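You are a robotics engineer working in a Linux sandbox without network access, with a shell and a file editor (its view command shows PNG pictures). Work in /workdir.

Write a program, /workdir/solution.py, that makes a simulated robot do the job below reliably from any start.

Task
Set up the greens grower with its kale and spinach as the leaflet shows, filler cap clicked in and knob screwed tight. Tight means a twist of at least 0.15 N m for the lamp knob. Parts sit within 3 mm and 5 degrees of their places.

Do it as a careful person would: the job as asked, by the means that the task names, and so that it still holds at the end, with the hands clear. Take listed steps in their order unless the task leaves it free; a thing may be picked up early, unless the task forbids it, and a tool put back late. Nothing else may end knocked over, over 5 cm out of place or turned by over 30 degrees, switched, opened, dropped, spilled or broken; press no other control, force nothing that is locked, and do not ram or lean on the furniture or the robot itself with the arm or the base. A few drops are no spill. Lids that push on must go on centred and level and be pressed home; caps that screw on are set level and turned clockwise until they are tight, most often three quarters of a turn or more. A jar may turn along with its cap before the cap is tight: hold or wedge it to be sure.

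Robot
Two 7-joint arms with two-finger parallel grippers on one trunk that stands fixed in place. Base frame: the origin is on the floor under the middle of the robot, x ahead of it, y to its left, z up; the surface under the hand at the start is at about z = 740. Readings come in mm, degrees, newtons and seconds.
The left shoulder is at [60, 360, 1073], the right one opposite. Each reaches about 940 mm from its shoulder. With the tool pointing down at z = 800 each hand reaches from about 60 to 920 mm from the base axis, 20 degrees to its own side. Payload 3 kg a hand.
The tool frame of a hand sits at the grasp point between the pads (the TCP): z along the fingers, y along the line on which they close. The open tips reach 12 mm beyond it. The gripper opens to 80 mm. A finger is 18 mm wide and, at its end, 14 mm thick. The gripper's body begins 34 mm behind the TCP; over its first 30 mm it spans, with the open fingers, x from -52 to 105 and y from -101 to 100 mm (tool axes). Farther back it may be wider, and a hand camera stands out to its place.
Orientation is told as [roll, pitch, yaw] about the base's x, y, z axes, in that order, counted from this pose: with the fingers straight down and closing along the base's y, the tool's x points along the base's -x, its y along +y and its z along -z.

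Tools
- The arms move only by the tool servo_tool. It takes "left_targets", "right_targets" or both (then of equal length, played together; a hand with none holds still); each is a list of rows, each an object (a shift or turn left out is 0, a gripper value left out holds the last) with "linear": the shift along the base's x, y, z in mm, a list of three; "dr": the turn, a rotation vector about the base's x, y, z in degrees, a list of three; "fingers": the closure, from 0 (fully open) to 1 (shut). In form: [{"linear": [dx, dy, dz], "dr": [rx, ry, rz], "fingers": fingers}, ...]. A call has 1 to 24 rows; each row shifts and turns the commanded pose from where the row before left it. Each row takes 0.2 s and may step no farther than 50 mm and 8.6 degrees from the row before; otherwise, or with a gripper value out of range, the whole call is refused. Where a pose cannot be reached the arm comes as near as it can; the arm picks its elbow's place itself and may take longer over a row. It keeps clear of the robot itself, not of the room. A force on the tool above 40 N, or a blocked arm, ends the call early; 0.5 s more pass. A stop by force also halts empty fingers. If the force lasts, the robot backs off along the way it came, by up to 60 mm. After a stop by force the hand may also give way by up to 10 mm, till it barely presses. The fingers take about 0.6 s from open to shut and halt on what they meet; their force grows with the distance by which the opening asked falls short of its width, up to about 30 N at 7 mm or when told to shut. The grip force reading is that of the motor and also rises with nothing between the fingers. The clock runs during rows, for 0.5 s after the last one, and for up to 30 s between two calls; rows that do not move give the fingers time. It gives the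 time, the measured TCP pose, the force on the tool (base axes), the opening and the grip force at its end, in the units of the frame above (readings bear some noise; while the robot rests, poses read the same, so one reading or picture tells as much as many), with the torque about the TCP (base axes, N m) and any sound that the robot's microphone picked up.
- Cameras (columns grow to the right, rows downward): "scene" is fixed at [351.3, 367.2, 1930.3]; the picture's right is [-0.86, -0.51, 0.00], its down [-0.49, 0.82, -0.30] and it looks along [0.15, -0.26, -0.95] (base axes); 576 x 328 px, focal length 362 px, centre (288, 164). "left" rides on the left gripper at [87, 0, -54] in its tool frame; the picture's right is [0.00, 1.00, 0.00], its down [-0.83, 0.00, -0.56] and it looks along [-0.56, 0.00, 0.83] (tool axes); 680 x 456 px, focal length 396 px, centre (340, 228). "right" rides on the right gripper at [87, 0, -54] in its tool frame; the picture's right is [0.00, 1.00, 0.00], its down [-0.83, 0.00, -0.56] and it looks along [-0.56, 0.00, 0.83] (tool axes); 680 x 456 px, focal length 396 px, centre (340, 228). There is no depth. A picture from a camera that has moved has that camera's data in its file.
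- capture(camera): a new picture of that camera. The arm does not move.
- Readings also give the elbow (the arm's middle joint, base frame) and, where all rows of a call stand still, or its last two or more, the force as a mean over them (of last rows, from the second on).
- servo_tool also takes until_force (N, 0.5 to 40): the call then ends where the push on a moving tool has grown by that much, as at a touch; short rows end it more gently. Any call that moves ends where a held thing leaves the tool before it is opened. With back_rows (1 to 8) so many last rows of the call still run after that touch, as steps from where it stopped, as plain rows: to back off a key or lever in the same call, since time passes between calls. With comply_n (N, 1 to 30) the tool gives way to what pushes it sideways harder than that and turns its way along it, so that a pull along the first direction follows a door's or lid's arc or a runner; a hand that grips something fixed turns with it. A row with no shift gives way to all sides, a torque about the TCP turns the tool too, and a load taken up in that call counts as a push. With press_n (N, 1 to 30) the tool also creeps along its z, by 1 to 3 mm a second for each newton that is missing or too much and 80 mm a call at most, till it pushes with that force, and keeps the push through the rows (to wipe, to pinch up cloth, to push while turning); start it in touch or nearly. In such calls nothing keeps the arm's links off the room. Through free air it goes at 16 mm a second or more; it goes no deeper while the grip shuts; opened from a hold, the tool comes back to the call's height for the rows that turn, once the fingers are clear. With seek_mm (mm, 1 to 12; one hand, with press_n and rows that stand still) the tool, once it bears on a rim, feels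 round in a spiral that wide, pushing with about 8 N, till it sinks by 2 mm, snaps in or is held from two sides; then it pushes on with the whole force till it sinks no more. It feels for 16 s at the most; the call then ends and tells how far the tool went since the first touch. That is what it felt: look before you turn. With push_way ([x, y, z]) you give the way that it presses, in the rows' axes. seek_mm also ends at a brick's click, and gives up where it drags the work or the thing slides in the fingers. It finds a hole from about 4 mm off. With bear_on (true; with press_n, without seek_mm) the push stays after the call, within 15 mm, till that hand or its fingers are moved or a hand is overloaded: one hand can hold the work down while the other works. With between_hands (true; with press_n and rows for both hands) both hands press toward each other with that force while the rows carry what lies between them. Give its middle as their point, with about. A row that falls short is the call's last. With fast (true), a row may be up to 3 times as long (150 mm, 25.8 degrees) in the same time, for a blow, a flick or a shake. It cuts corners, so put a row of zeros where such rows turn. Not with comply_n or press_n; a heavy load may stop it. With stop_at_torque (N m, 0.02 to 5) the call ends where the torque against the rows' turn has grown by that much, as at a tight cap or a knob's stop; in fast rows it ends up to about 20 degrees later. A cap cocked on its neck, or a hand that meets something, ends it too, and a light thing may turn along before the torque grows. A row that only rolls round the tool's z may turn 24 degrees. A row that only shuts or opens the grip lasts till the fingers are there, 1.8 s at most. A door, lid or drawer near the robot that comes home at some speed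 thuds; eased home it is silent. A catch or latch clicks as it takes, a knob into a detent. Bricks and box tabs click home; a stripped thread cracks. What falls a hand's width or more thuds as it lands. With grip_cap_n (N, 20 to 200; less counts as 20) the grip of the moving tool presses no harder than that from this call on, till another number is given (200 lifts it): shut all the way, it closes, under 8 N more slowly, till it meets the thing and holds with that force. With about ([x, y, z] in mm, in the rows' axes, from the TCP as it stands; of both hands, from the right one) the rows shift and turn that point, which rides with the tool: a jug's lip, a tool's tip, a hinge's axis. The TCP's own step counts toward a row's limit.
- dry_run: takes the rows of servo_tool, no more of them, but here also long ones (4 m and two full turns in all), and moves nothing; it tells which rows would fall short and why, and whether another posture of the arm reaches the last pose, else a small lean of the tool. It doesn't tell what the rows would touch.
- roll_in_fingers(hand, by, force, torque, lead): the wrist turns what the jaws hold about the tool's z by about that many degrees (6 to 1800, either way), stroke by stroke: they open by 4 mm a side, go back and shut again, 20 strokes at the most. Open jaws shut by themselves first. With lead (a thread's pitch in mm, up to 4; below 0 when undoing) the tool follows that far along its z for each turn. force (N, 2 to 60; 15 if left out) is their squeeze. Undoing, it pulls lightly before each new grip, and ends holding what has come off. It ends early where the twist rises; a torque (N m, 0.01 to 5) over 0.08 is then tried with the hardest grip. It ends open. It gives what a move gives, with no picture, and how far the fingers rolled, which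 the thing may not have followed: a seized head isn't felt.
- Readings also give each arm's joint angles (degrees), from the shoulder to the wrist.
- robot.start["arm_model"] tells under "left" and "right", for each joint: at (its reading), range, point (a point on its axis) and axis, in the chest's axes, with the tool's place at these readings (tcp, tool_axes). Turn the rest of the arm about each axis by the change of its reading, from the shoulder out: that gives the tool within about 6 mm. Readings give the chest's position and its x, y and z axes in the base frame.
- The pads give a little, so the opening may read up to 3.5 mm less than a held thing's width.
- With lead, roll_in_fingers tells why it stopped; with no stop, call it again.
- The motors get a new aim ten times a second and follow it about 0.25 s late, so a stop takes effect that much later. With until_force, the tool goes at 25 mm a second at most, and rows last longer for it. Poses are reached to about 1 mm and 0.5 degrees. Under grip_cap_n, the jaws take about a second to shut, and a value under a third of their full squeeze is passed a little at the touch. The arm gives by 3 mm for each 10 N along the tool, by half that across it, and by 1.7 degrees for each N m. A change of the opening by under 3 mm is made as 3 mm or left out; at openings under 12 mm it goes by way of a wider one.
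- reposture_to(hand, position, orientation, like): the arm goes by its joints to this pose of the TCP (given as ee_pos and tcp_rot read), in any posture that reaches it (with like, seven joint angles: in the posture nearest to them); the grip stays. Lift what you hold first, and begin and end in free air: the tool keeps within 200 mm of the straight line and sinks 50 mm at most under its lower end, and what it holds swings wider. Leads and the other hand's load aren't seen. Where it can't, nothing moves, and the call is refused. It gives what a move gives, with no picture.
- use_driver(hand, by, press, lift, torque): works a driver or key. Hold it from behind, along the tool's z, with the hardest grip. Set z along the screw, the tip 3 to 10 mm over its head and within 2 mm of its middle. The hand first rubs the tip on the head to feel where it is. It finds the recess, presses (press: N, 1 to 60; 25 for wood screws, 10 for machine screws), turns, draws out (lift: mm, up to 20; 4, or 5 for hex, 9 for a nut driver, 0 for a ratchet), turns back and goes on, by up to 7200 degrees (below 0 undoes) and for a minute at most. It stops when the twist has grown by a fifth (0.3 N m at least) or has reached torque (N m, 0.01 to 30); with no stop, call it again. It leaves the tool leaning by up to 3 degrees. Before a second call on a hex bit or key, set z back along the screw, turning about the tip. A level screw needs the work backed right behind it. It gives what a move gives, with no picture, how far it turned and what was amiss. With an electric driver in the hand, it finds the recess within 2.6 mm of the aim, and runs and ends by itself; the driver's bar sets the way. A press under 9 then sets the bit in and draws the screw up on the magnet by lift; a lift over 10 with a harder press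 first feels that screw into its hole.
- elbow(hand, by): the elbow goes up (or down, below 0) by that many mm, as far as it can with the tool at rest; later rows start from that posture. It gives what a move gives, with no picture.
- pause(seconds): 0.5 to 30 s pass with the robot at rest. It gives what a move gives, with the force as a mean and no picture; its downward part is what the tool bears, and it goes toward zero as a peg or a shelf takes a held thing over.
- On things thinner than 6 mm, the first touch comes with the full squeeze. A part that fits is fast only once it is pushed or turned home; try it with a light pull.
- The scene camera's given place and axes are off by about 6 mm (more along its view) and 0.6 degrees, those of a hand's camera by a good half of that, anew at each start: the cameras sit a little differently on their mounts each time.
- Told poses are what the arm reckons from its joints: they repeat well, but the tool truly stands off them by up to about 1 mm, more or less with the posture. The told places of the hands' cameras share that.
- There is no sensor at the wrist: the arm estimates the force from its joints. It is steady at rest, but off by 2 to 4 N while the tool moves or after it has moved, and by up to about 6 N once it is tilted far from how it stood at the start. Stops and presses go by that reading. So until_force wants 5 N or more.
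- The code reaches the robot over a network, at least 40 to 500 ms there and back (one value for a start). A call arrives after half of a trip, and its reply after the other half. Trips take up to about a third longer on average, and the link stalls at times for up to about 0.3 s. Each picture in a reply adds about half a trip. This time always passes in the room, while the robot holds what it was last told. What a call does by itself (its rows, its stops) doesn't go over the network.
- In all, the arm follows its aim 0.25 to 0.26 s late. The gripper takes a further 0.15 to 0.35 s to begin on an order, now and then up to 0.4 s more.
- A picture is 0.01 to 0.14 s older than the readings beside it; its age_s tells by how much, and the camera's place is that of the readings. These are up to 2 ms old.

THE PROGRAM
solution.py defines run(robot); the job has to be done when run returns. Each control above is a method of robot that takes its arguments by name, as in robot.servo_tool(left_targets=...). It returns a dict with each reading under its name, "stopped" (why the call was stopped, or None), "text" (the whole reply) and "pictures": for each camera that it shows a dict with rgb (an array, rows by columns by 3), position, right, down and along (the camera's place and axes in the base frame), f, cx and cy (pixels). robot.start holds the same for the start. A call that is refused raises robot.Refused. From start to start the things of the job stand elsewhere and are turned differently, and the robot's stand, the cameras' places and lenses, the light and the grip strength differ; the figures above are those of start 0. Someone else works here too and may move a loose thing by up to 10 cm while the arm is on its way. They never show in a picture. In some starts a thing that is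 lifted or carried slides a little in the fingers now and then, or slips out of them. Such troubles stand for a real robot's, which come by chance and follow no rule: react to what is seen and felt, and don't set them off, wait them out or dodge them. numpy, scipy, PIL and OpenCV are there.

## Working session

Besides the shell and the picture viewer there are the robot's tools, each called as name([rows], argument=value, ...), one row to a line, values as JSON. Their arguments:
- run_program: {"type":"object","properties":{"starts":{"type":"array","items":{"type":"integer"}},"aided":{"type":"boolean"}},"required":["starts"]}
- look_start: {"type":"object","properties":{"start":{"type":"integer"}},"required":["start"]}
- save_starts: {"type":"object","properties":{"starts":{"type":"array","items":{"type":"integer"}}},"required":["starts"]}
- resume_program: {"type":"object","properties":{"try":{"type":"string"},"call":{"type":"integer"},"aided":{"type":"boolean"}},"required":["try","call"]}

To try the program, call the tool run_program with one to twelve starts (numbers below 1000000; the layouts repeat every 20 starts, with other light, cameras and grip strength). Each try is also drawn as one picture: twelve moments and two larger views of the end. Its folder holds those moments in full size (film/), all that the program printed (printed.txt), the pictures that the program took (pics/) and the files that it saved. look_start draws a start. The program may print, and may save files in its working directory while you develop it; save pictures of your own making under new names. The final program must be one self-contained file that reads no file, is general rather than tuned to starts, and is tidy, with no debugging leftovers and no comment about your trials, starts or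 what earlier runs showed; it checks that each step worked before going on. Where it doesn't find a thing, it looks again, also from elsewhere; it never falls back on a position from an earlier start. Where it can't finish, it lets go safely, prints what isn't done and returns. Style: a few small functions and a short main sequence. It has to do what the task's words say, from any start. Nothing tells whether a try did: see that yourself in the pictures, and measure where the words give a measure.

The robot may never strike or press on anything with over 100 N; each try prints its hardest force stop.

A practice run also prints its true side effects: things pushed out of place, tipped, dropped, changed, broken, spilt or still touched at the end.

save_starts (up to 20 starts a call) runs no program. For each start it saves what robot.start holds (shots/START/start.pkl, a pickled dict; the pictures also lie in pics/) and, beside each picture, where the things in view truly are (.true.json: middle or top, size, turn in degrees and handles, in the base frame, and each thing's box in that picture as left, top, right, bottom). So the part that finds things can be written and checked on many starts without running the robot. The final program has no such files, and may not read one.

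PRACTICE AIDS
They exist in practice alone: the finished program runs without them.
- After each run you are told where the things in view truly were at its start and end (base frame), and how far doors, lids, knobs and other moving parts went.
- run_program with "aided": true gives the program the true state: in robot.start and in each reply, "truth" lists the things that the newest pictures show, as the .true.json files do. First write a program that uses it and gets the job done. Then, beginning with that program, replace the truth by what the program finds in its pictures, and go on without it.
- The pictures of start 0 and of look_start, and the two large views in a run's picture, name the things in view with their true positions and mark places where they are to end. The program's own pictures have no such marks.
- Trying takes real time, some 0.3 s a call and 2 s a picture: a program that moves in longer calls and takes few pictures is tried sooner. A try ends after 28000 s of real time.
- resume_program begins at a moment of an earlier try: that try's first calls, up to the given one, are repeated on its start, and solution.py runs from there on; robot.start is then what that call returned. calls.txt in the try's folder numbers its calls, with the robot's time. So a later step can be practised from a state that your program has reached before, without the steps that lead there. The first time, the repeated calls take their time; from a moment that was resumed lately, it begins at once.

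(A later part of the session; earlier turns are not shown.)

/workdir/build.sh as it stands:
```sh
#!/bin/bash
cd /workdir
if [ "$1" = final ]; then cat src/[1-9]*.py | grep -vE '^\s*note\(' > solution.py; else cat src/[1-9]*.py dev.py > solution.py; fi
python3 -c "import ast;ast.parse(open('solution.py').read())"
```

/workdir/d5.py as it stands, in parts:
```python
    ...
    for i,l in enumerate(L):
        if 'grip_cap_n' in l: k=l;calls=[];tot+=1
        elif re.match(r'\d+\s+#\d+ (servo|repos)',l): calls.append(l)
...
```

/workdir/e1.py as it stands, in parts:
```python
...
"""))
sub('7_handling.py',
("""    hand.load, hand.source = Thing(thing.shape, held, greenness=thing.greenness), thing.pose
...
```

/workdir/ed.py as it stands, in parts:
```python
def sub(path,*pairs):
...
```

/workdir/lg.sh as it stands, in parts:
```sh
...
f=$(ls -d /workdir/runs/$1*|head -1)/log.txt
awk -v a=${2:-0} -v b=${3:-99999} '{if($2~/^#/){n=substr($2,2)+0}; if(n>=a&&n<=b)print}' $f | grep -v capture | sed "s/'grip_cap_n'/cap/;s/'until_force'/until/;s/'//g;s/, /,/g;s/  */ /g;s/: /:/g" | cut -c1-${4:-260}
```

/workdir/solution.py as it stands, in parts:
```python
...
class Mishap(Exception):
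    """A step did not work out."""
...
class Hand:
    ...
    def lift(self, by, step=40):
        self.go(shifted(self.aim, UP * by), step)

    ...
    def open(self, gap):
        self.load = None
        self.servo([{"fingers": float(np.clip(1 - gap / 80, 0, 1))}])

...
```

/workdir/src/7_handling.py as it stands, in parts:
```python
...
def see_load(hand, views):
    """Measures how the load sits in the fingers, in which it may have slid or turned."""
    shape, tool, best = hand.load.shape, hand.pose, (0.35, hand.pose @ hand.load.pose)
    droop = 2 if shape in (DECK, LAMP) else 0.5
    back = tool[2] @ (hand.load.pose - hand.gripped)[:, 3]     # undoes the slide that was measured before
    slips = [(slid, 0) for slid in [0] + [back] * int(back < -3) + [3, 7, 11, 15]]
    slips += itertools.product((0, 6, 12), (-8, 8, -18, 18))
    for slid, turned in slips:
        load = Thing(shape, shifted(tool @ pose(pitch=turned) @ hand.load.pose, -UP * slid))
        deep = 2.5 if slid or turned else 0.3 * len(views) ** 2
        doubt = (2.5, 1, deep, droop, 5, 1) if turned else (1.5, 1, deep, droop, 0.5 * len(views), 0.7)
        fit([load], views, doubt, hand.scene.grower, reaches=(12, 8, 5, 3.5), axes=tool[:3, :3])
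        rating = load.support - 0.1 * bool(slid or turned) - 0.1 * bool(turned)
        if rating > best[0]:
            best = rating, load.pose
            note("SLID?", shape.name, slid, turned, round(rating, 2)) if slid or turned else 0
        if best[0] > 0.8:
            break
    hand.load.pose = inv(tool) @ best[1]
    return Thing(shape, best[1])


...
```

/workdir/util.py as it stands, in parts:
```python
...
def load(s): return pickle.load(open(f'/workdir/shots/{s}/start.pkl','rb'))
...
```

```bash
cd /workdir && cat > e2.py <<'E'
from ed import sub
sub('7_handling.py',
(("    back = tool[2]","    for slid, turned in slips"),
"""    so_far = tool[2] @ (hand.gripped - hand.load.pose)[:, 3]     # the slide measured before, which may be wrong
    slides = ([0, -so_far] if so_far > 3 else [0]) + [3, 7, 11, 15]
    slips = [(slid, 0) for slid in slides] + list(itertools.product((0, 6, 12), (-8, 8, -18, 18)))
"""))
E
python3 e2.py; sed -n 166,192p src/7_handling.py; cat dev.py
```

```text
def see_load(hand, views):
    """Measures how the load sits in the fingers, in which it may have slid or turned."""
    shape, tool, best = hand.load.shape, hand.pose, (0.35, hand.pose @ hand.load.pose)
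    droop = 2 if shape in (DECK, LAMP) else 0.5
    so_far = tool[2] @ (hand.gripped - hand.load.pose)[:, 3]     # the slide measured before, which may be wrong
    slides = ([0, -so_far] if so_far > 3 else [0]) + [3, 7, 11, 15]
    slips = [(slid, 0) for slid in slides] + list(itertools.product((0, 6, 12), (-8, 8, -18, 18)))
    for slid, turned in slips:
        load = Thing(shape, shifted(tool @ pose(pitch=turned) @ hand.load.pose, -UP * slid))
        deep = 2.5 if slid or turned else 0.3 * len(views) ** 2
        doubt = (2.5, 1, deep, droop, 5, 1) if turned else (1.5, 1, deep, droop, 0.5 * len(views), 0.7)
        fit([load], views, doubt, hand.scene.grower, reaches=(12, 8, 5, 3.5), axes=tool[:3, :3])
        rating = load.support - 0.1 * bool(slid or turned) - 0.1 * bool(turned)
        if rating > best[0]:
            best = rating, load.pose
            note("SLID?", shape.name, slid, turned, round(rating, 2)) if slid or turned else 0
        if best[0] > 0.8:
            break
    hand.load.pose = inv(tool) @ best[1]
    return Thing(shape, best[1])


def tool_for(hand, goal):
    """The tool pose that puts the load at the goal."""
    return goal @ inv(hand.load.pose)


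# ======== development hooks
import pickle as _pk, traceback as _tb, time as _time
_LOG=open('log.txt','w');_N=[0];_VIEWS=[];_T=[0];_PIC=[0]
def note(*a): print('%.0f'%_T[0],*a,file=_LOG,flush=True)
def brief(t,views=None): return (t.shape.name[:3], *t.middle.round().astype(int).tolist(), round(tilt(t.pose)), round(float(merit(t, views) if views else t.support), 2), *([round(float(t.greenness), 2)] if t.shape is PLUG else []))
class _Proxy:
    def __init__(s,r): s.r=r;s.start=r.start;s.Refused=r.Refused
    def __getattr__(s,n):
        def f(**k):
            _N[0]+=1
            try: rep=getattr(s.r,n)(**k)
            except s.r.Refused as e: _REF[0]+=1;note('   #%d REFUSED'%_N[0],n,e,*[np.round(k[a]).tolist() for a in('position','orientation','like') if a in k]);raise
            _T[0]=rep.get('time_s',_T[0])
            if n=='dry_run': return rep
            if n=='capture':
                _PIC[0]=rep['pictures'][k['camera']];note('   #%d capture'%_N[0],k['camera']);return rep
            h=k.get('hand') or k.get('camera') or ('left' if 'left_targets' in k else 'right')
            rows=k.get(h+'_targets');d={a:b for a,b in k.items() if a not in(h+'_targets','hand','like','position','orientation','push_way')}
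            if rows: d['n']=len(rows);d['d']=np.sum([r.get('linear',[0,0,0]) for r in rows],0).round(1).tolist()
            if rows and 'fingers' in rows[0]: d['f']=round(rows[0]['fingers'],2)
            extra=[l for l in rep['text'].split('\n') if l.strip() and not l.startswith(('left_','right_','time_s','chest','left joints','right joints'))]
            note('   #%d'%_N[0],n[:5],h[0],d,rep[h+'_ee_pos'],rep[h+'_tcp_rot'],'F',rep[h+'_wrist_force'],'g',rep[h+'_finger_gap'],rep[h+'_finger_force'],('STOP '+str(rep['stopped']).split('; the commanded')[0].replace('the force on the tool changed by as much as was asked','force').replace('stopped in ','')) if rep['stopped'] else '',' / '.join(l for l in extra if not l.startswith('stopped in'))[:500] if n!='capture' else '')
            return rep
        return f
_look=Hand.look
def _look2(self):
    v=_look(self);v.n=_N[0];v.side=self.side;v.gap=self.gap;v.tool=self.pose
    _VIEWS.append(dict(n=v.n,side=v.side,pic={k:x for k,x in _PIC[0].items() if k!='rgb'},tool=v.tool,gap=v.gap,mount=self.mount.copy(),fits=[]));return v
Hand.look=_look2
_fit=fit
def fit(things,views,doubt,others=(),*a,**k):
    before=[t.pose.copy() for t in things];_fit(things,views,doubt,others,*a,**k)
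    if len(views)<=2 and _DEPTH[0]==0 and things:
        A=k.get('axes',np.eye(3))
        for t,b in zip(things,before):
            note('  fit',t.shape.name,[v.n for v in views],'d',((t.middle-apply(b,t.shape.middle))@A).round(2),(turn_between(b,t.pose)@A).round(1),'sup %.2f'%t.support)
            for v in views:
                for r in _VIEWS:
                    if r['n']==v.n: r['fits'].append(dict(name=t.shape.name,before=b,after=t.pose.copy(),doubt=doubt,axes=A,others=[(o.shape.name,o.pose.copy()) for o in others if o is not t]))
_DEPTH=[0]
def _quiet(f):
    def g(*a,**k):
        _DEPTH[0]+=1
        try: return f(*a,**k)
        finally: _DEPTH[0]-=1
    return g
find,find_fallen,right_way_round,borne_out=map(_quiet,(find,find_fallen,right_way_round,borne_out))
_SH={s.name:s for s in (TANK,DECK,LAMP,POST,PUMP,BASKET,PLUG,DOME,GAUGE,CAP,KNOB)}
import io as _io,zlib as _z,base64 as _b
def _dump(h):
    def t(x): return x and (x.shape.name,x.pose,x.support,x.greenness,STEPS.index(x.seat) if x.seat else None)
    sc=h[0].scene
    return dict(loose=[t(x) for x in sc.loose],grower=[t(x) for x in sc.grower],maps={k:v for k,v in sc.__dict__.items() if k not in('loose','grower')},
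        hands={x.side:{k:(v if k!='reply' else {a:b for a,b in v.items() if a!='pictures'}) for k,v in x.__dict__.items() if k not in('robot','scene','load','other')} for x in h})
_install=install;_SAVED=set()
def install(hand,seat):
    k=STEPS.index(seat)
    if k>=_UPTO: raise KeyError('upto')
    if k not in _SAVED:
        _SAVED.add(k);d=_dump((hand,hand.other));d['k']=k;d['n']=_N[0]
        note('STEP',k,seat.name,'after call',_N[0]-_REF[0])
        open('state%02d.z'%k,'wb').write(_z.compress(_pk.dumps(d)))
    return _install(hand,seat)
_recover=recover
def recover(hand,seat):
    if not(hand.load or hand.other.load):
        d=_dump((hand,hand.other));d['k']=STEPS.index(seat);d['n']=_N[0];d['troubled']=1
        note('RECOVER',_N[0],'after call',_N[0]-_REF[0]);open('state%02d.z'%_N[0],'wb').write(_z.compress(_pk.dumps(d)))
    return _recover(hand,seat)
def _load(robot,d):
    _N[0]=d['n'];sc=Scene();sc.__dict__.update(d['maps'])
    sc.loose,sc.grower=([Thing(_SH[x[0]],*x[1:3],0,x[3],STEPS[x[4]] if len(x)>4 and x[4] is not None else None) for x in d[k]] for k in('loose','grower'));H=[]
    for t,s in zip(sc.grower[1:],STEPS): t.seat=t.seat or s
    for side in('left','right'):
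        h=Hand.__new__(Hand);h.__dict__.update(d['hands'][side]);h.robot=robot;h.scene=sc;h.load=None;h.__dict__.setdefault('shunned',[]);h.__dict__.setdefault('rigs',[]);h.__dict__.setdefault('woods',[]);h.pose=h.read_pose();H.append(h)
    H[0].other,H[1].other=H[1],H[0];return H
def _resume(robot):
    d=_pk.loads(_z.decompress(_b.b64decode(_STATE)));H=_load(robot,d)
    try:
        if _EXP: _EXP(*H)
        if d.get('troubled'):
            s=STEPS[d['k']];recover(H[s.shape not in KIT['left']],s)
        assemble(*H)
    except Mishap as m: print('stopped',m)
    withdraw(H[1]);withdraw(H[0])
_EXP=None;_REF=[0]
_run=run;_STATE=None;_UPTO=99
def run(robot):
    try: (_resume if _STATE else _run)(_Proxy(robot))
    except Exception as e: note(_tb.format_exc());print('EXC',repr(e)[:150])
    finally:
        _pk.dump(_VIEWS,open('views.pkl','wb'))
```

```bash
cd /workdir && ./build.sh && cat >> solution.py <<'E'
_insert=insert;_ONCE=set()
def insert(hand,seat,way):
    if seat.shape not in _ONCE:
        _ONCE.add(seat.shape);hand.lift(40);raise Mishap('this is a test of putting it back')
    return _insert(hand,seat,way)
E
python3 -c "import ast;ast.parse(open('solution.py').read())"
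```

```text
(no output)
```

run_program(starts=[159,157,163])

```text
start 159: the program ran to its end; ended at 1394 s after 788 calls; force stops 0; side effects: none; picture: runs/055_start159/film.png
truly, at the start (base frame, mm): grower tank middle [598.0, 27.0, 775.0], turned 12.0 degrees; water pump middle [763.0, -132.0, 771.0], turned -90.0 degrees; planting deck middle [716.0, 299.0, 765.0], turned -95.0 degrees; net basket middle [543.0, -132.0, 774.0], turned -90.0 degrees; kale plug middle [601.0, -298.0, 773.0], turned -157.0 degrees; clear dome middle [691.0, -132.0, 767.0], turned -90.0 degrees; net basket middle [543.0, -204.0, 774.0], turned -90.0 degrees; kale plug middle [613.0, -110.0, 773.0], turned 39.0 degrees; clear dome middle [670.0, -213.0, 767.0], turned -80.0 degrees; net basket middle [543.0, -276.0, 774.0], turned -90.0 degrees; spinach plug middle [600.0, -361.0, 773.0], turned -127.0 degrees; clear dome middle [682.0, -310.0, 767.0], turned 11.0 degrees; net basket middle [388.0, -160.0, 766.0], turned 45.0 degrees; spinach plug middle [595.0, -217.0, 773.0], turned 112.0 degrees; clear dome middle [676.0, -384.0, 767.0], turned -13.0 degrees; water gauge middle [763.0, -348.0, 784.0], turned -90.0 degrees
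truly, at the end (base frame, mm): grower tank middle [598.0, 27.0, 775.0], turned 12.0 degrees; planting deck middle [602.0, 10.0, 820.0], turned 12.0 degrees; net basket middle [628.0, 33.0, 801.0], turned -77.0 degrees; kale plug middle [510.0, 8.0, 804.0], turned -134.0 degrees; clear dome middle [687.0, 46.0, 837.0], turned -128.0 degrees; net basket middle [569.0, 22.0, 801.0], turned -57.0 degrees; kale plug middle [569.0, 21.0, 804.0], turned 24.0 degrees; clear dome middle [510.0, 9.0, 837.0], turned -59.0 degrees; net basket middle [510.0, 9.0, 801.0], turned -70.0 degrees; spinach plug middle [627.0, 33.0, 804.0], turned -100.0 degrees; clear dome middle [568.0, 22.0, 837.0], turned -27.0 degrees; net basket middle [687.0, 46.0, 801.0], turned 46.0 degrees; spinach plug middle [686.0, 46.0, 804.0], turned 125.0 degrees; clear dome middle [627.0, 33.0, 837.0], turned 18.0 degrees; water gauge middle [531.0, -38.0, 795.0], turned 2.0 degrees; lamp post middle [586.0, 84.0, 863.0], turned -168.0 degrees
Trying the pump again, as this is a test of putting it back.
Trying the deck again, as this is a test of putting it back.
Trying the basket again, as this is a test of putting it back.
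Trying the kale plug again, as this is a test of putting it back.
Trying the dome again, as this is a test of putting it back.
Trying the gauge again, as this is a test of putting it back.
Trying the filler cap again, as this is a test of putting it back.
Trying the post again, as this is a test of putting it back.
Trying the lamp again, as this is a test of putting it back.
Trying the knob again, as this is a test of putting it back.

start 157: the program ran to its end; ended at 1928 s after 892 calls; force stops 0; side effects: none; picture: runs/055_start157/film.png
truly, at the start (base frame, mm): grower tank middle [667.0, 108.0, 775.0], turned 172.0 degrees; water pump middle [763.0, -82.0, 771.0], turned -90.0 degrees; planting deck middle [717.0, 422.0, 765.0], turned -94.0 degrees; net basket middle [543.0, -82.0, 774.0], turned -90.0 degrees; kale plug middle [639.0, -197.0, 773.0], turned 121.0 degrees; clear dome middle [674.0, -64.0, 767.0], turned -8.0 degrees; net basket middle [527.0, -162.0, 774.0], turned 16.0 degrees; kale plug middle [774.0, -24.0, 765.0], turned 100.0 degrees; clear dome middle [691.0, -154.0, 767.0], turned -90.0 degrees; net basket middle [543.0, -226.0, 774.0], turned -90.0 degrees; spinach plug middle [799.0, -369.0, 751.0], turned -8.0 degrees; clear dome middle [691.0, -226.0, 767.0], turned -90.0 degrees; net basket middle [481.0, -357.0, 758.0], turned 105.0 degrees; spinach plug middle [599.0, -140.0, 773.0], turned 83.0 degrees; clear dome middle [588.0, -311.0, 767.0], turned -173.0 degrees; water gauge middle [763.0, -298.0, 784.0], turned -90.0 degrees
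truly, at the end (base frame, mm): grower tank middle [548.0, 111.0, 775.0], turned -178.0 degrees; planting deck middle [548.0, 130.0, 820.0], turned -178.0 degrees; net basket middle [639.0, 115.0, 801.0], turned -77.0 degrees; kale plug middle [640.0, 115.0, 804.0], turned 142.0 degrees; clear dome middle [638.0, 114.0, 837.0], turned -18.0 degrees; net basket middle [578.0, 114.0, 801.0], turned 40.0 degrees; kale plug middle [579.0, 113.0, 804.0], turned 111.0 degrees; clear dome middle [518.0, 111.0, 837.0], turned -106.0 degrees; net basket middle [518.0, 111.0, 801.0], turned -62.0 degrees; spinach plug middle [459.0, 110.0, 804.0], turned 30.0 degrees; clear dome middle [460.0, 110.0, 837.0], turned -99.0 degrees; net basket middle [459.0, 109.0, 801.0], turned -18.0 degrees; spinach plug middle [519.0, 110.0, 804.0], turned 109.0 degrees; clear dome middle [578.0, 114.0, 837.0], turned 159.0 degrees; water gauge middle [627.0, 166.0, 795.0], turned -18.0 degrees; lamp post middle [550.0, 53.0, 863.0], turned -178.0 degrees
Trying the pump again, as the pump is not where it was.
Trying the pump again, as this is a test of putting it back.
Trying the deck again, as this is a test of putting it back.
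Trying the basket again, as this is a test of putting it back.
Trying the kale plug again, as this is a test of putting it back.
Trying the dome again, as this is a test of putting it back.
Trying the dome again, as the grower is not where it was.
Trying the gauge again, as this is a test of putting it back.
Trying the filler cap again, as this is a test of putting it back.
Trying the post again, as this is a test of putting it back.
Trying the lamp again, as this is a test of putting it back.
Trying the knob again, as this is a test of putting it back.

start 163: the program ran to its end; ended at 1344 s after 516 calls; force stops 0; side effects: none; picture: runs/055_start163/film.png
truly, at the start (base frame, mm): grower tank middle [803.0, 97.0, 775.0], turned -179.0 degrees; water pump middle [813.0, -82.0, 771.0], turned -90.0 degrees; planting deck middle [784.0, 420.0, 765.0], turned -90.0 degrees; net basket middle [593.0, -82.0, 774.0], turned -90.0 degrees; kale plug middle [667.0, -226.0, 773.0], turned -90.0 degrees; clear dome middle [734.0, -38.0, 766.0], turned -59.0 degrees; net basket middle [593.0, -154.0, 774.0], turned -90.0 degrees; kale plug middle [659.0, -76.0, 773.0], turned -30.0 degrees; clear dome middle [748.0, -130.0, 767.0], turned 127.0 degrees; net basket middle [609.0, -219.0, 774.0], turned 98.0 degrees; spinach plug middle [660.0, -278.0, 773.0], turned 48.0 degrees; clear dome middle [741.0, -226.0, 767.0], turned -90.0 degrees; net basket middle [560.0, -326.0, 774.0], turned 19.0 degrees; spinach plug middle [667.0, -154.0, 773.0], turned -90.0 degrees; clear dome middle [628.0, -347.0, 764.0], turned -108.0 degrees; water gauge middle [813.0, -298.0, 784.0], turned -90.0 degrees
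truly, at the end (base frame, mm): grower tank middle [582.0, 70.0, 775.0], turned -179.0 degrees; water pump middle [582.0, 112.0, 770.0], turned -179.0 degrees; planting deck middle [751.0, 410.0, 777.0], turned -93.0 degrees; net basket middle [593.0, -82.0, 774.0], turned -90.0 degrees; kale plug middle [667.0, -226.0, 773.0], turned -90.0 degrees; clear dome middle [734.0, -38.0, 766.0], turned -59.0 degrees; net basket middle [593.0, -154.0, 774.0], turned -90.0 degrees; kale plug middle [659.0, -76.0, 773.0], turned -30.0 degrees; clear dome middle [748.0, -130.0, 767.0], turned 127.0 degrees; net basket middle [609.0, -219.0, 774.0], turned 98.0 degrees; spinach plug middle [660.0, -278.0, 773.0], turned 48.0 degrees; clear dome middle [741.0, -226.0, 767.0], turned -90.0 degrees; net basket middle [560.0, -326.0, 774.0], turned 19.0 degrees; spinach plug middle [667.0, -154.0, 773.0], turned -90.0 degrees; clear dome middle [628.0, -347.0, 764.0], turned -108.0 degrees; water gauge middle [813.0, -298.0, 784.0], turned -90.0 degrees
Trying the pump again, as the pump slipped out.
Trying the pump again, as the pump is not where it was.
Trying the deck again, as this is a test of putting it back.
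Trying the deck again, as the deck slipped out.
Trying the deck again, as the deck slipped out.
Trying the deck again, as no deck is in sight.
Trying the deck again, as no deck is in sight.
Trying the deck again, as the fingers touched something above the lamp.
Trying the deck again, as the fingers touched something above the lamp.
Trying the deck again, as the fingers touched something above the lamp.
Trying the deck again, as the fingers touched something above the deck.
Stopped, as the fingers touched something above the deck. Not fitted: deck, basket, basket, basket, basket, kale plug, kale plug, spinach plug, spinach plug, dome, dome, dome, dome, gauge, filler cap, post, lamp, knob.
```

```bash
cd /workdir && grep -nE "MISHAP|STEP|RECOVER|inspect|stock|aside|plan|struck|SLID" runs/055_start163/log.txt | cut -c1-230 | head -90
```

```text
61:133 STEP 0 pump after call 50
62:133 plan pump 56
73:165 MISHAP the pump slipped out
74:165 RECOVER 59 after call 59
89:184 stock [('pum', 811, -77, 771, 0, 0.89)]
96:200 inspect ('pum', 811, -77, 771, 0, 0.91) [('pum', 811, -77, 771, 0, 0.88)]
97:200 plan pump 57
103:208 MISHAP the pump is not where it was
104:208 RECOVER 81 after call 81
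119:227 stock [('pum', 781, -83, 771, 0, 0.85)]
126:243 inspect ('pum', 781, -83, 771, 0, 0.87) [('pum', 781, -83, 771, 0, 0.91)]
127:243 plan pump 108
154:275 STEP 1 deck after call 117
163:285 plan deck 11
174:298 MISHAP this is a test of putting it back
207:320 inspect ('dec', 784, 421, 765, 0, 0.0) [('dec', 784, 421, 765, 0, 0.63)]
225:350 plan deck 11
236:362 MISHAP the deck slipped out
237:362 RECOVER 170 after call 170
251:380 stock [('dec', 768, 414, 765, 0, 0.58), ('dec', 766, 351, 765, 0, 0.04)]
258:403 inspect ('dec', 768, 414, 765, 0, 0.69) [('dec', 768, 414, 765, 0, 0.63)]
265:416 plan deck 230
276:432 MISHAP the deck slipped out
277:432 RECOVER 200 after call 200
291:450 stock []
302:474 stock [('dec', 750, 411, 777, 13, 0.59)]
309:509 inspect ('dec', 750, 411, 777, 13, 0.69) []
322:536 stock [('dec', 750, 412, 776, 9, 0.6), ('dec', 752, 412, 765, 0, 0.05)]
329:578 inspect ('dec', 750, 412, 776, 9, 0.68) []
336:593 inspect ('dec', 752, 412, 765, 0, 0.06) []
349:620 stock [('dec', 750, 412, 775, 10, 0.54)]
357:662 inspect ('dec', 750, 412, 775, 10, 0.62) []
373:692 stock [('dec', 750, 412, 776, 10, 0.54)]
381:734 inspect ('dec', 750, 412, 776, 10, 0.62) []
388:745 MISHAP no deck is in sight
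389:745 RECOVER 296 after call 296
402:762 stock []
413:780 stock []
426:815 stock [('dec', 750, 412, 776, 10, 0.56)]
433:854 inspect ('dec', 750, 412, 776, 10, 0.64) []
445:881 stock [('dec', 750, 412, 775, 10, 0.55)]
453:924 inspect ('dec', 750, 412, 775, 10, 0.64) []
469:955 stock []
477:993 MISHAP no deck is in sight
478:993 RECOVER 372 after call 372
491:1012 stock []
502:1036 stock []
515:1082 stock [('dec', 749, 412, 776, 10, 0.48), ('dec', 749, 411, 776, 3, 0.19)]
522:1123 inspect ('dec', 749, 412, 776, 10, 0.55) [('dec', 747, 412, 765, 0, 0.3)]
529:1137 plan deck 9999
530:1137 aside left lamp 0 to (np.float64(0.0), True) [422.46676075 -52.89074256] False
538:1151 MISHAP the fingers touched something above the lamp
539:1151 RECOVER 420 after call 420
559:1183 plan deck 9999
560:1183 aside left lamp 0 to (np.float64(0.0), True) [422.46676075 -52.89074256] False
568:1195 MISHAP the fingers touched something above the lamp
569:1195 RECOVER 442 after call 442
589:1222 plan deck 9999
590:1222 aside left lamp 0 to (np.float64(0.0), True) [488.66845408 -66.14669018] False
598:1235 MISHAP the fingers touched something above the lamp
599:1235 RECOVER 464 after call 464
613:1254 struck ('dec', 747, 412, 765, 0, 0.35)
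614:1254 stock [('dec', 751, 411, 777, 13, 0.58)]
621:1276 inspect ('dec', 751, 411, 777, 13, 0.68) [('dec', 751, 411, 778, 13, 0.62)]
628:1291 plan deck 76
636:1299 MISHAP the fingers touched something above the deck
637:1299 RECOVER 492 after call 492
657:1327 plan deck 85
665:1339 MISHAP the fingers touched something above the deck
```

View /workdir/runs/055_start163/film.png

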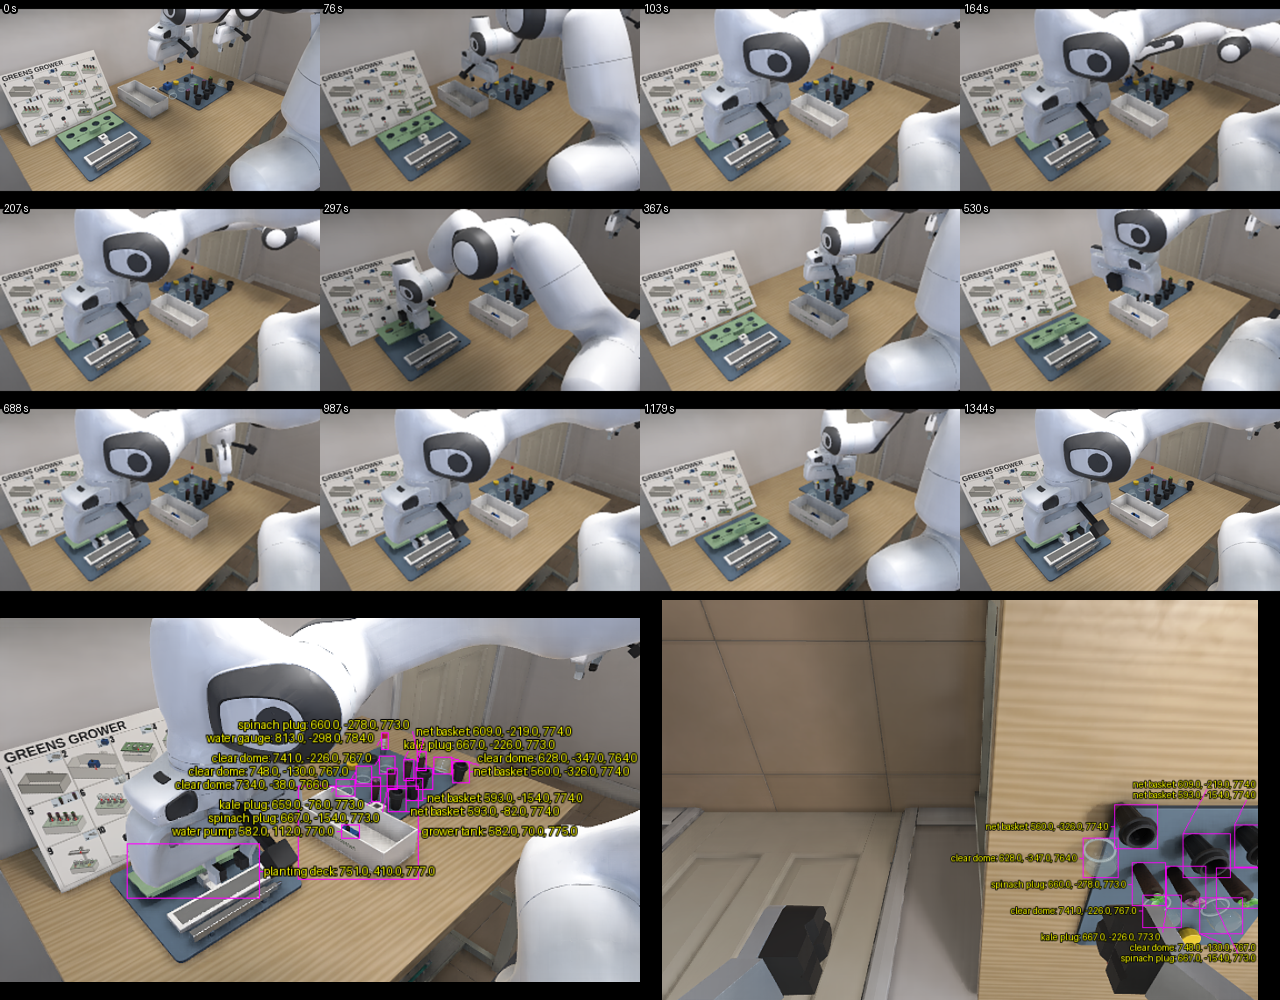

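```bash
cd /workdir && sed -n '225,236p;265,276p;628,636p;657,665p' runs/055_start163/log.txt | sed "s/'grip_cap_n'/cap/;s/'until_force'/until/;s/'//g;s/, /,/g;s/  */ /g;s/: /:/g" | cut -c1-330; sed -n 260,462p src/3_vision.py; cat src/4_scene.py
```

```text
350 plan deck 11
352 #162 repos l {} [749.6,422.0,919.7] [-0.1,0.2,90.5] F [0.7,-0.6,-0.1] g 80.0 0.1 
354 #163 servo l {n:1,d:[0,0,0],f:0.72} [749.8,421.0,919.7] [-0.1,0.1,90.4] F [1.6,-1.1,0.0] g 22.4 0.0 
355 #164 servo l {n:3,d:[0.0,0.0,-85.7]} [749.3,421.4,833.8] [-0.1,0.1,90.4] F [0.3,-0.4,-2.2] g 22.4 0.1 
355 #165 capture left
355 fit deck [165] d [0.02 0.68 0.1 ] [-0. -0. -0.] sup 0.88
357 #166 servo l {n:1,d:[0.0,0.7,-29.9]} [749.8,421.7,803.9] [-0.1,0.1,90.4] F [-0.1,-1.3,-2.5] g 22.4 0.1 
358 #167 servo l {until:8,n:6,d:[0.0,0.0,-30.0]} [749.6,421.9,774.3] [-0.1,0.1,90.4] F [1.7,0.4,-1.6] g 22.4 0.0 
360 #168 servo l {cap:200,n:2,d:[0,0,0],f:1.0} [749.6,422.0,774.5] [-0.1,0.1,90.4] F [0.4,0.2,-0.8] g 12.0 39.5 
361 #169 servo l {n:3,d:[0.0,0.0,30.0]} [749.6,421.3,804.0] [0.0,0.1,90.4] F [-0.6,-0.1,-1.9] g 12.0 39.7 
362 #170 servo l {n:3,d:[0.0,0.0,115.6]} [749.4,421.9,918.6] [-0.1,0.1,90.4] F [0.3,-0.5,-1.6] g 0.0 28.2 STOP row 3 (left hand):the held thing left the tool 
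362 MISHAP the deck slipped out
416 plan deck 230
422 #192 repos l {} [734.3,414.3,920.2] [-0.1,-0.2,-90.9] F [1.4,-1.7,-0.8] g 80.0 0.1 
423 #193 servo l {n:1,d:[0,0,0],f:0.72} [734.0,414.4,919.7] [0.0,0.0,-90.8] F [0.4,-1.2,0.7] g 22.4 0.1 
424 #194 servo l {n:3,d:[0.0,0.0,-85.8]} [734.2,414.3,833.8] [0.0,0.0,-90.9] F [1.0,-1.1,-0.8] g 22.4 0.0 
424 #195 capture left
424 fit deck [195] d [-0.19 -0.3 0.22] [-0. -0. 0.] sup 0.85
426 #196 servo l {n:1,d:[-0.2,-0.3,-29.8]} [734.1,414.1,804.5] [0.0,0.0,-90.8] F [0.0,-0.2,-1.3] g 22.4 0.0 
427 #197 servo l {until:8,n:6,d:[0.0,0.0,-30.0]} [733.7,414.0,774.7] [0.1,0.0,-90.8] F [1.6,-0.2,-0.9] g 22.4 0.1 
429 #198 servo l {cap:200,n:2,d:[0,0,0],f:1.0} [733.9,414.2,774.5] [0.0,0.0,-90.8] F [2.1,-0.9,0.4] g 12.0 39.9 
430 #199 servo l {n:3,d:[0.0,0.0,30.0]} [733.9,413.7,804.5] [-0.1,0.0,-90.8] F [-0.3,-0.2,-3.7] g 12.0 39.6 
432 #200 servo l {n:3,d:[0.0,0.0,115.6]} [733.6,414.3,920.1] [0.0,0.0,-90.8] F [2.0,-1.7,-2.3] g 0.0 28.1 STOP row 3 (left hand):the held thing left the tool 
432 MISHAP the deck slipped out
1291 plan deck 76
1293 #487 repos l {} [720.7,410.5,918.0] [-13.7,13.5,-96.8] F [-0.3,0.2,-2.0] g 80.0 0.0 
1296 #488 servo l {n:1,d:[0,0,0],f:0.72} [719.8,412.8,917.9] [-13.7,13.5,-96.8] F [-0.1,0.1,-0.9] g 21.7 0.1 
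1297 #489 servo l {n:2,d:[0.0,0.0,-62.8]} [720.2,413.3,855.9] [-13.7,13.5,-96.8] F [0.6,0.7,-0.6] g 21.7 0.1 
1297 #490 capture left
1297 fit deck [490] d [ 0.04 -0.14 -0.26] [0.3 0.1 0. ] sup 0.85
1298 #491 servo l {n:1,d:[0.1,-0.2,-30.2]} [720.4,412.1,826.8] [-13.6,13.7,-96.7] F [0.8,0.3,-0.4] g 21.7 0.1 
1299 #492 servo l {until:8,n:6,d:[0.0,0.0,-30.0]} [720.3,412.1,816.3] [-13.7,13.8,-96.8] F [0.3,-0.2,-1.3] g 21.7 0.0 STOP row 4 (left hand):force 
1299 MISHAP the fingers touched something above the deck
1327 plan deck 85
1333 #509 repos l {} [719.4,412.4,918.2] [13.8,-13.7,83.6] F [0.3,0.9,-0.3] g 80.0 0.1 
1335 #510 servo l {n:1,d:[0,0,0],f:0.72} [719.4,412.4,918.2] [13.8,-13.7,83.5] F [0.3,1.0,-0.3] g 21.6 0.0 
1336 #511 servo l {n:2,d:[0.0,0.0,-62.9]} [720.1,412.5,855.7] [13.8,-13.7,83.6] F [0.9,0.4,-1.1] g 21.6 0.1 
1336 #512 capture left
1336 fit deck [512] d [ 0.14 0.06 -0.07] [-0.4 -0.1 -0. ] sup 0.87
1337 #513 servo l {n:1,d:[0.1,0.2,-30.1]} [720.6,412.6,826.0] [13.7,-13.4,83.6] F [0.4,0.3,-0.9] g 21.6 0.1 
1339 #514 servo l {until:8,n:6,d:[0.0,0.0,-30.0]} [720.7,412.7,816.1] [13.7,-13.3,83.6] F [1.3,0.3,-1.2] g 21.6 0.3 STOP row 4 (left hand):force 
1339 MISHAP the fingers touched something above the deck


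def from_above(view, colour, low, cells, z, cell=CELL):
    """Where a patch of the level z shows that colour, and where it is in view at all."""
    return np.array([cv2.warpPerspective(image, view.warp(low, z, cell), (int(cells[1]), int(cells[0])),
                                         flags=cv2.INTER_LINEAR | cv2.WARP_INVERSE_MAP)
                     for image in (view.colour(colour) * view.clear, view.clear)])


def colour_level(views, colour, low, cells, z, cell=CELL):
    """The share of the views that show the colour, over a patch of the level z."""
    votes, seen = sum(from_above(view, colour, low, cells, z, cell) for view in views)
    return votes / (seen + 0.6)


def resting(shape, lean, under, floor):
    """The shape with its middle over the origin, leaning towards its own heading under."""
    T = pose(pitch=lean) @ pose(yaw=-under)
    T = shifted(T, -apply(T, shape.middle))
    return shifted(T, UP * (floor - apply(T, shape.corners)[:, 2].min()))


def resting_poses(shape, fallen):
    """The ways in which the shape may lie; a fallen one lies any way up."""
    leans = FALLEN_LEANS if fallen and shape.size < 150 else shape.leans
    for lean, floor in itertools.product(leans, [(TABLE + MAT) / 2] + [MAT + shape.props] * bool(shape.props)):
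        span = 360 if lean % 180 else 360 / (shape.turns or 360)
        for under in (0, 90) if shape is PUMP and lean % 180 else (0,):
            for yaw in np.arange(0, span, 4 if shape.size > 150 else 15):
                yield pose(yaw=yaw) @ resting(shape, lean, under, floor)


def stencil(shape, T, radius):
    """Cells in the posed shape and cells just beside it, as (level, x, y)."""
    heights = apply(T, np.vstack([s.corners for s in shape.bulk]))[:, 2]
    levels = np.flatnonzero((LEVELS >= heights.min()) & (LEVELS <= heights.max()))
    cells = np.random.default_rng(0).integers([levels[0], -radius, -radius],
                                              [levels[-1] + 1, radius + 1, radius + 1], (8000, 3))
    points = apply(inv(T), np.c_[cells[:, 1:] * CELL, LEVELS[cells[:, 0]]])
    distance = np.min([s.distance(points) for s in shape.bulk], axis=0)
    return [chosen[:120] + [0, radius, radius]
            for chosen in (cells[distance <= 0], cells[(distance > 4) & (distance < 9)])]


@functools.cache
def stencils(shape, radius, fallen):
    return [(T, stencil(shape, T, radius)) for T in resting_poses(shape, fallen)]


def guesses(shape, views, zone, tries, fallen):
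    """Rough poses at which the shape's colour fills it and stops at its sides.

    tries is the number of spots to be tried, and of poses at each; those in which it is laid out go first.
    """
    radius = int(shape.size / 2 / CELL) + 3
    low, rise = np.array(zone[0], float), zone[2]
    nx, ny = size = ((zone[1] - low) / CELL).astype(int)
    volume = [colour_level(views, shape.colour, low - radius * CELL, size + 2 * radius, z + rise)
              for z in LEVELS]
    peaks = []
    for T, both in stencils(shape, radius, fallen):
        inside, beside = (sum(volume[k][i:i + nx, j:j + ny] for k, i, j in cells) / max(len(cells), 1)
                          for cells in both)
        score, usual = inside - 0.7 * beside, 0.15 * (round(tilt(T)) in shape.leans)
        for i, j in np.argwhere((score > 0.2) & (score == cv2.dilate(score, np.ones((9, 9))))):
            peaks.append((score[i, j] + usual, shifted(T, [*low + CELL * np.array([i, j]), rise])))
    spots = []
    for _, T in sorted(peaks, key=lambda peak: -peak[0])[:3000]:
        new = Thing(shape, T)
        spot = next((spot for spot in spots if length(new.middle - spot[0].middle) < shape.size / 3), None)
        if spot is None and len(spots) < tries[0]:
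            spots.append([new])
        elif spot and len(spot) < tries[1] and all(difference(new, old) > 35 for old in spot):
            spot.append(new)
    return sum(spots, [])


def difference(a, b):
    """The angle between two things of one shape."""
    return length(turn_between(a.pose, b.pose)) if a.shape.turns else tilt(inv(a.pose) @ b.pose)


def colour_share(thing, views, colour=None, points=None, others=()):
    """How much of the thing, or of the given points on it, shows that colour."""
    if points is None:
        points = thing.shape.probes if thing.shape is not DOME else circle(20.4, 3)
    points, shown, seen = apply(thing.pose, points), 0.0, 0.0
    for view in views:
        pixels = view.project(points)[None]
        clear = view.sample(view.clear, pixels) * view.frames(pixels) * in_sight(points, thing, view, others)
        shown += (view.sample(view.colour(colour or thing.shape.colour), pixels) * clear).sum()
        seen += clear.sum()
    return shown / max(seen, len(points) * min(len(views), 6) / 4)


def overlap(a, b):
    """How deep a reaches into b."""
    if length(a.middle - b.middle) > (a.shape.size + b.shape.size) / 2:
        return -np.inf
    return -b.shape.distance(apply(inv(b.pose) @ a.pose, a.shape.skin)).min()


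def centre(thing, views, others):
    """Finds where along its length, and which way round, a long thing fits best; returns the gain in merit."""
    shape, before = thing.shape, merit(thing, views, others)
    along = np.eye(3)[np.ptp(shape.corners, axis=0).argmax()] * shape.size
    ends = [np.eye(4)] + [pose(z=205, roll=180)] * (shape is POST) + [pose(yaw=180)] * (shape in (TANK, DECK))
    tries = [Thing(shape, thing.pose @ end @ pose(*along * by)) for end in ends for by in np.linspace(-0.24, 0.24, 9)]
    for one in tries:
        fit([one], views, (6, 6, 2, 0.3, 0.3, 3), others, reaches=(8, 6, 4, 3, 2))
    best = max([thing] + tries, key=lambda one: merit(one, views, others))
    thing.pose, thing.support = best.pose, best.support
    return merit(thing, views, others) - before


def settle(thing, views, others, askew):
    """Measures a loose thing again, upright on the table or a mat if that is how it seems to stand."""
    if tilt(thing.pose) < askew and thing.bottom < MAT + 10:
        upright = Thing(thing.shape, levelled(thing.pose @ pose(*thing.shape.middle)) @ pose(*-thing.shape.middle))
        tries = [Thing(thing.shape, shifted(upright.pose, UP * (floor - upright.bottom))) for floor in (TABLE, MAT)]
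        for one in tries:
            fit([one], views, (3, 3, 0.5, 0.05, 0.05, 3), [t for t in others if t is not thing], reaches=(6, 4, 3, 2))
        best = max(tries, key=lambda one: one.support - abs(one.bottom - thing.bottom) / 200)
        thing.pose, thing.support = best.pose, best.support
    else:
        fit([thing], views, (3, 3, 2, 3, 3, 3), others, reaches=(3, 2))
    thing.greenness = greenness(thing, views)


def merit(thing, views, others=()):
    return thing.support * colour_share(thing, views, others=others)


def greenness(plug, views):
    if plug.shape is not PLUG:
        return 0
    leaves = grid_in((-10, -10, 54), (10, 10, 64), 3)
    return colour_share(plug, views, "leaf", leaves) - colour_share(plug, views, "purple", leaves)


def clash(a, b):
    """Whether two things would reach into each other; the deck has holes, and a dome fits over a plant."""
    shapes = {a.shape, b.shape}
    hollow = DECK in shapes or shapes in ({DOME, PLUG}, {DOME, BASKET}) and (a.seat or b.seat)
    return not hollow and max(overlap(a, b), overlap(b, a)) > 4


def right_way_round(thing, views):
    """Of the poses in which the thing's main body looks the same, the one that its small features bear out."""
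    def evidence(T):
        shape, place, slant = TELLTALES[thing.shape]
        mark = Thing(shape, T @ place)
        facing = [view for view in views
                  if tilt_of(apply(inv(mark.pose), view.camera[:3, 3])) < slant and view.shows(mark.middle)]
        if facing:
            fit([mark], facing, (0.7, 0.7, 0.7, 0.1, 0.1, 0.1), reaches=(4, 3, 2))
        return (mark.support if facing else 0.3) + 0.05 * (T is thing.pose)

    if thing.shape not in TELLTALES:
        return thing.pose
    z, rolls = thing.shape.solids[0].middle[2], (90, 180, 270) if thing.shape is PUMP else (180,)
    return max([thing.pose] + [thing.pose @ pose(z=z, roll=roll) @ pose(z=-z) for roll in rolls], key=evidence)


def candidates(shape, views, zone, known, tries, fallen):
    """Fitted guesses at where a thing of that shape lies in the zone, each with its rating."""
    large = shape.size > 150
    alike_in_colour = [t for t in known if t.shape.colour == shape.colour and t.top > TABLE + zone[2] + 10]
    views = [view.only(view.beside(bodies_of(alike_in_colour), 2)) for view in views]
    for guess in guesses(shape, views, zone, tries, fallen) if views else ():
        for wobble in (0.3 if large else 1, 15 if fallen else 8)[:1 + (fallen or not large)]:
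            thing = Thing(shape, guess.pose)
            fit([thing], views, (8, 8, 4, wobble, wobble, max(10, wobble)), known,
                reaches=(16, 12, 8, 6, 4, 3, 2) if large else (8, 6, 4, 3, 2))
            leafless = max(0, 0.2 - abs(greenness(thing, views))) * (shape is PLUG)
            yield merit(thing, views, known) - 0.04 * (wobble > 1) - leafless, thing


def best_of(rated, wanted, views, known, least):
    """The best candidates that don't get in each other's way, as many of each shape as are wanted."""
    found = []
    for rating, thing in sorted(rated, key=lambda pair: -pair[0]):
        room = sum(t.shape is thing.shape for t in found) < wanted[thing.shape]
        if rating > least - 0.15 and room and not any(clash(thing, t) for t in [*found, *known]):
            if thing.shape.size > 150 or thing.lying:
                rating += centre(thing, views, [*found, *known])
            if rating > least:
                found.append(thing)
    for thing in found:
        settle(thing, views, [*found, *known], 2.5 if thing.shape.size > 150 else 8)
    return found


def find(wanted, views, zone, known=(), least=0.3):
    """The things that lie in the zone as they are laid out; wanted gives the number of each shape.

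    A zone is two corners on the table and how high above it the things may lie.
    """
    rated = [pair for shape, count in wanted.items()
             for pair in candidates(shape, views, zone, known, (3 * count + 3, 2 * len(shape.leans)), False)]
    return best_of(rated, wanted, views, known, least)




# ---------------------------------------------------------------- what is where

MAP_LOW, MAP_CELLS, MAP_CELL = np.array([100.0, -800.0]), np.array([500, 850]), 2.0
MAP = MAP_LOW + MAP_CELL * np.moveaxis(np.indices(MAP_CELLS), 0, -1)
MARGINS, CROWDING = (0, 2, 4, 8), np.array([150, 40, 15])     # and the cost of coming nearer than each


def disc(radius):
    return cv2.getStructuringElement(cv2.MORPH_ELLIPSE, (int(radius / MAP_CELL) * 2 + 1,) * 2)


def cells(points):
    """The map's cells under these points."""
    index = np.clip(np.round((points[..., :2] - MAP_LOW) / MAP_CELL).astype(int), 0, MAP_CELLS - 1)
    return index[..., 0], index[..., 1]


def heights(things):
    """A map of the tops of these things."""
    top = np.zeros(MAP_CELLS, np.float32)
    for thing in things:
        for solid in thing.shape.solids:
            patch = tuple(slice(c.min(), c.max() + 1) for c in cells(apply(thing.pose, solid.corners)))
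            top[patch] = np.maximum(top[patch], solid.top(thing.pose, MAP[patch]))
    return top


def tidy(mask, fill, keep):
    """The mask with small gaps filled and small patches left out."""
    mask = cv2.morphologyEx(mask.astype(np.uint8), cv2.MORPH_CLOSE, disc(fill))
    return cv2.morphologyEx(mask, cv2.MORPH_OPEN, disc(keep)) > 0


def room_in(mask):
    """How far each cell of the mask is from its border."""
    return MAP_CELL * cv2.distanceTransform(mask.astype(np.uint8), cv2.DIST_L2, 5)


class Scene:
    def __init__(self):
        self.loose, self.grower = [], []
        self.wood, self.mat, self.white, self.leaflet = np.zeros((4, *MAP_CELLS), bool)
        self.ground = np.full(MAP_CELLS, TABLE, np.float32)
        self.highest = TABLE + 90     # up to where something may stand
        self.cramped = []             # places from which a part could not be taken
        self.least = 0.36             # the rating from which a lost part counts as found

    @property
    def things(self):
        return self.loose + self.grower

    @property
    def top(self):
        return max([self.highest] + [t.top for t in self.things])

    def fitted(self, shape):
        return next((t for t in self.grower if t.shape is shape), None)

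    @property
    def base(self):
        """The part by which the grower is best seen."""
        return self.fitted(DECK) or self.fitted(TANK)

    def chart(self, views):
        """Adds to the maps of the table, the mats and the leaflet, which leans away from the robot."""
        def shown(colour, z):
            return np.max([from_above(v, colour, MAP_LOW, MAP_CELLS, z, MAP_CELL)[0] for v in views], 0) > 0.6

        self.wood |= tidy(shown("wood", TABLE) | (heights(self.things) > 0), 16, 4)
        self.mat |= tidy(shown("mat", MAT), 44, 30)
        self.white |= shown("white", TABLE)
        taken = cv2.dilate(heights(self.things), disc(12)) > 0
        self.leaflet = tidy(self.white & ~self.wood & ~self.mat & ~taken, 12, 44)
        slope = TABLE + np.minimum(300, 30 + 4 * MAP_CELL * np.cumsum(self.leaflet, axis=0))
        self.ground = np.select([self.leaflet, self.mat], [slope, MAT], TABLE).astype(np.float32)

    def past_leaflet(self, views):
        """The views with the leaflet, whose pictures look like parts, blotted out."""
        mask = cv2.dilate(self.leaflet.astype(np.float32), disc(6))
        return [v.only(1 - cv2.warpPerspective(mask, v.warp(MAP_LOW, TABLE, MAP_CELL), v.clear.shape[::-1]))
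                for v in views]

    def around_mats(self, margin):
        """The corners of the mats' surroundings, which reach farther towards the robot."""
        low, high = np.percentile(MAP[self.mat if self.mat.any() else self.wood], (0.5, 99.5), axis=0)
        return low - margin - [80, 0], high + margin

    def on_table(self, zone):
        low, high = self.around_mats(170)
        return np.maximum(zone[0], low), np.minimum(zone[1], high), zone[2]

    def floor(self):
        """The height below which no part can lie: the ground, and the fitted deck but for its holes."""
        deck = self.fitted(DECK)
        if not deck:
            return self.ground
        holes = [length(MAP - apply(deck.pose, [*xy, 0])[:2]) < r for r, xy in HOLES]
        return np.maximum(self.ground, heights([deck]) * ~np.any(holes, axis=0))

    def obstacles(self, but=()):
        return np.maximum(self.ground, heights([t for t in self.things if t not in but]))

    def skylines(self, but):
        """For each margin, the height above which a point keeps that far from everything."""
        top = self.obstacles(but) + 1
        return [cv2.dilate(top, disc(margin)) for margin in MARGINS]

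    def bare(self, but=()):
        """Where the table itself is free."""
        low, high = self.around_mats(120)
        return self.wood & (self.obstacles(but) <= TABLE) & ((MAP > low) & (MAP < high)).all(-1)

    def strike_off(self, thing):
        """Forgets where a thing is; the tank is kept, as find_grower follows it."""
        if thing.shape is not TANK:
            (self.loose if thing in self.loose else self.grower).remove(thing)

    def shift_grower(self, change):
        for thing in self.grower:
            thing.pose = change @ thing.pose
```

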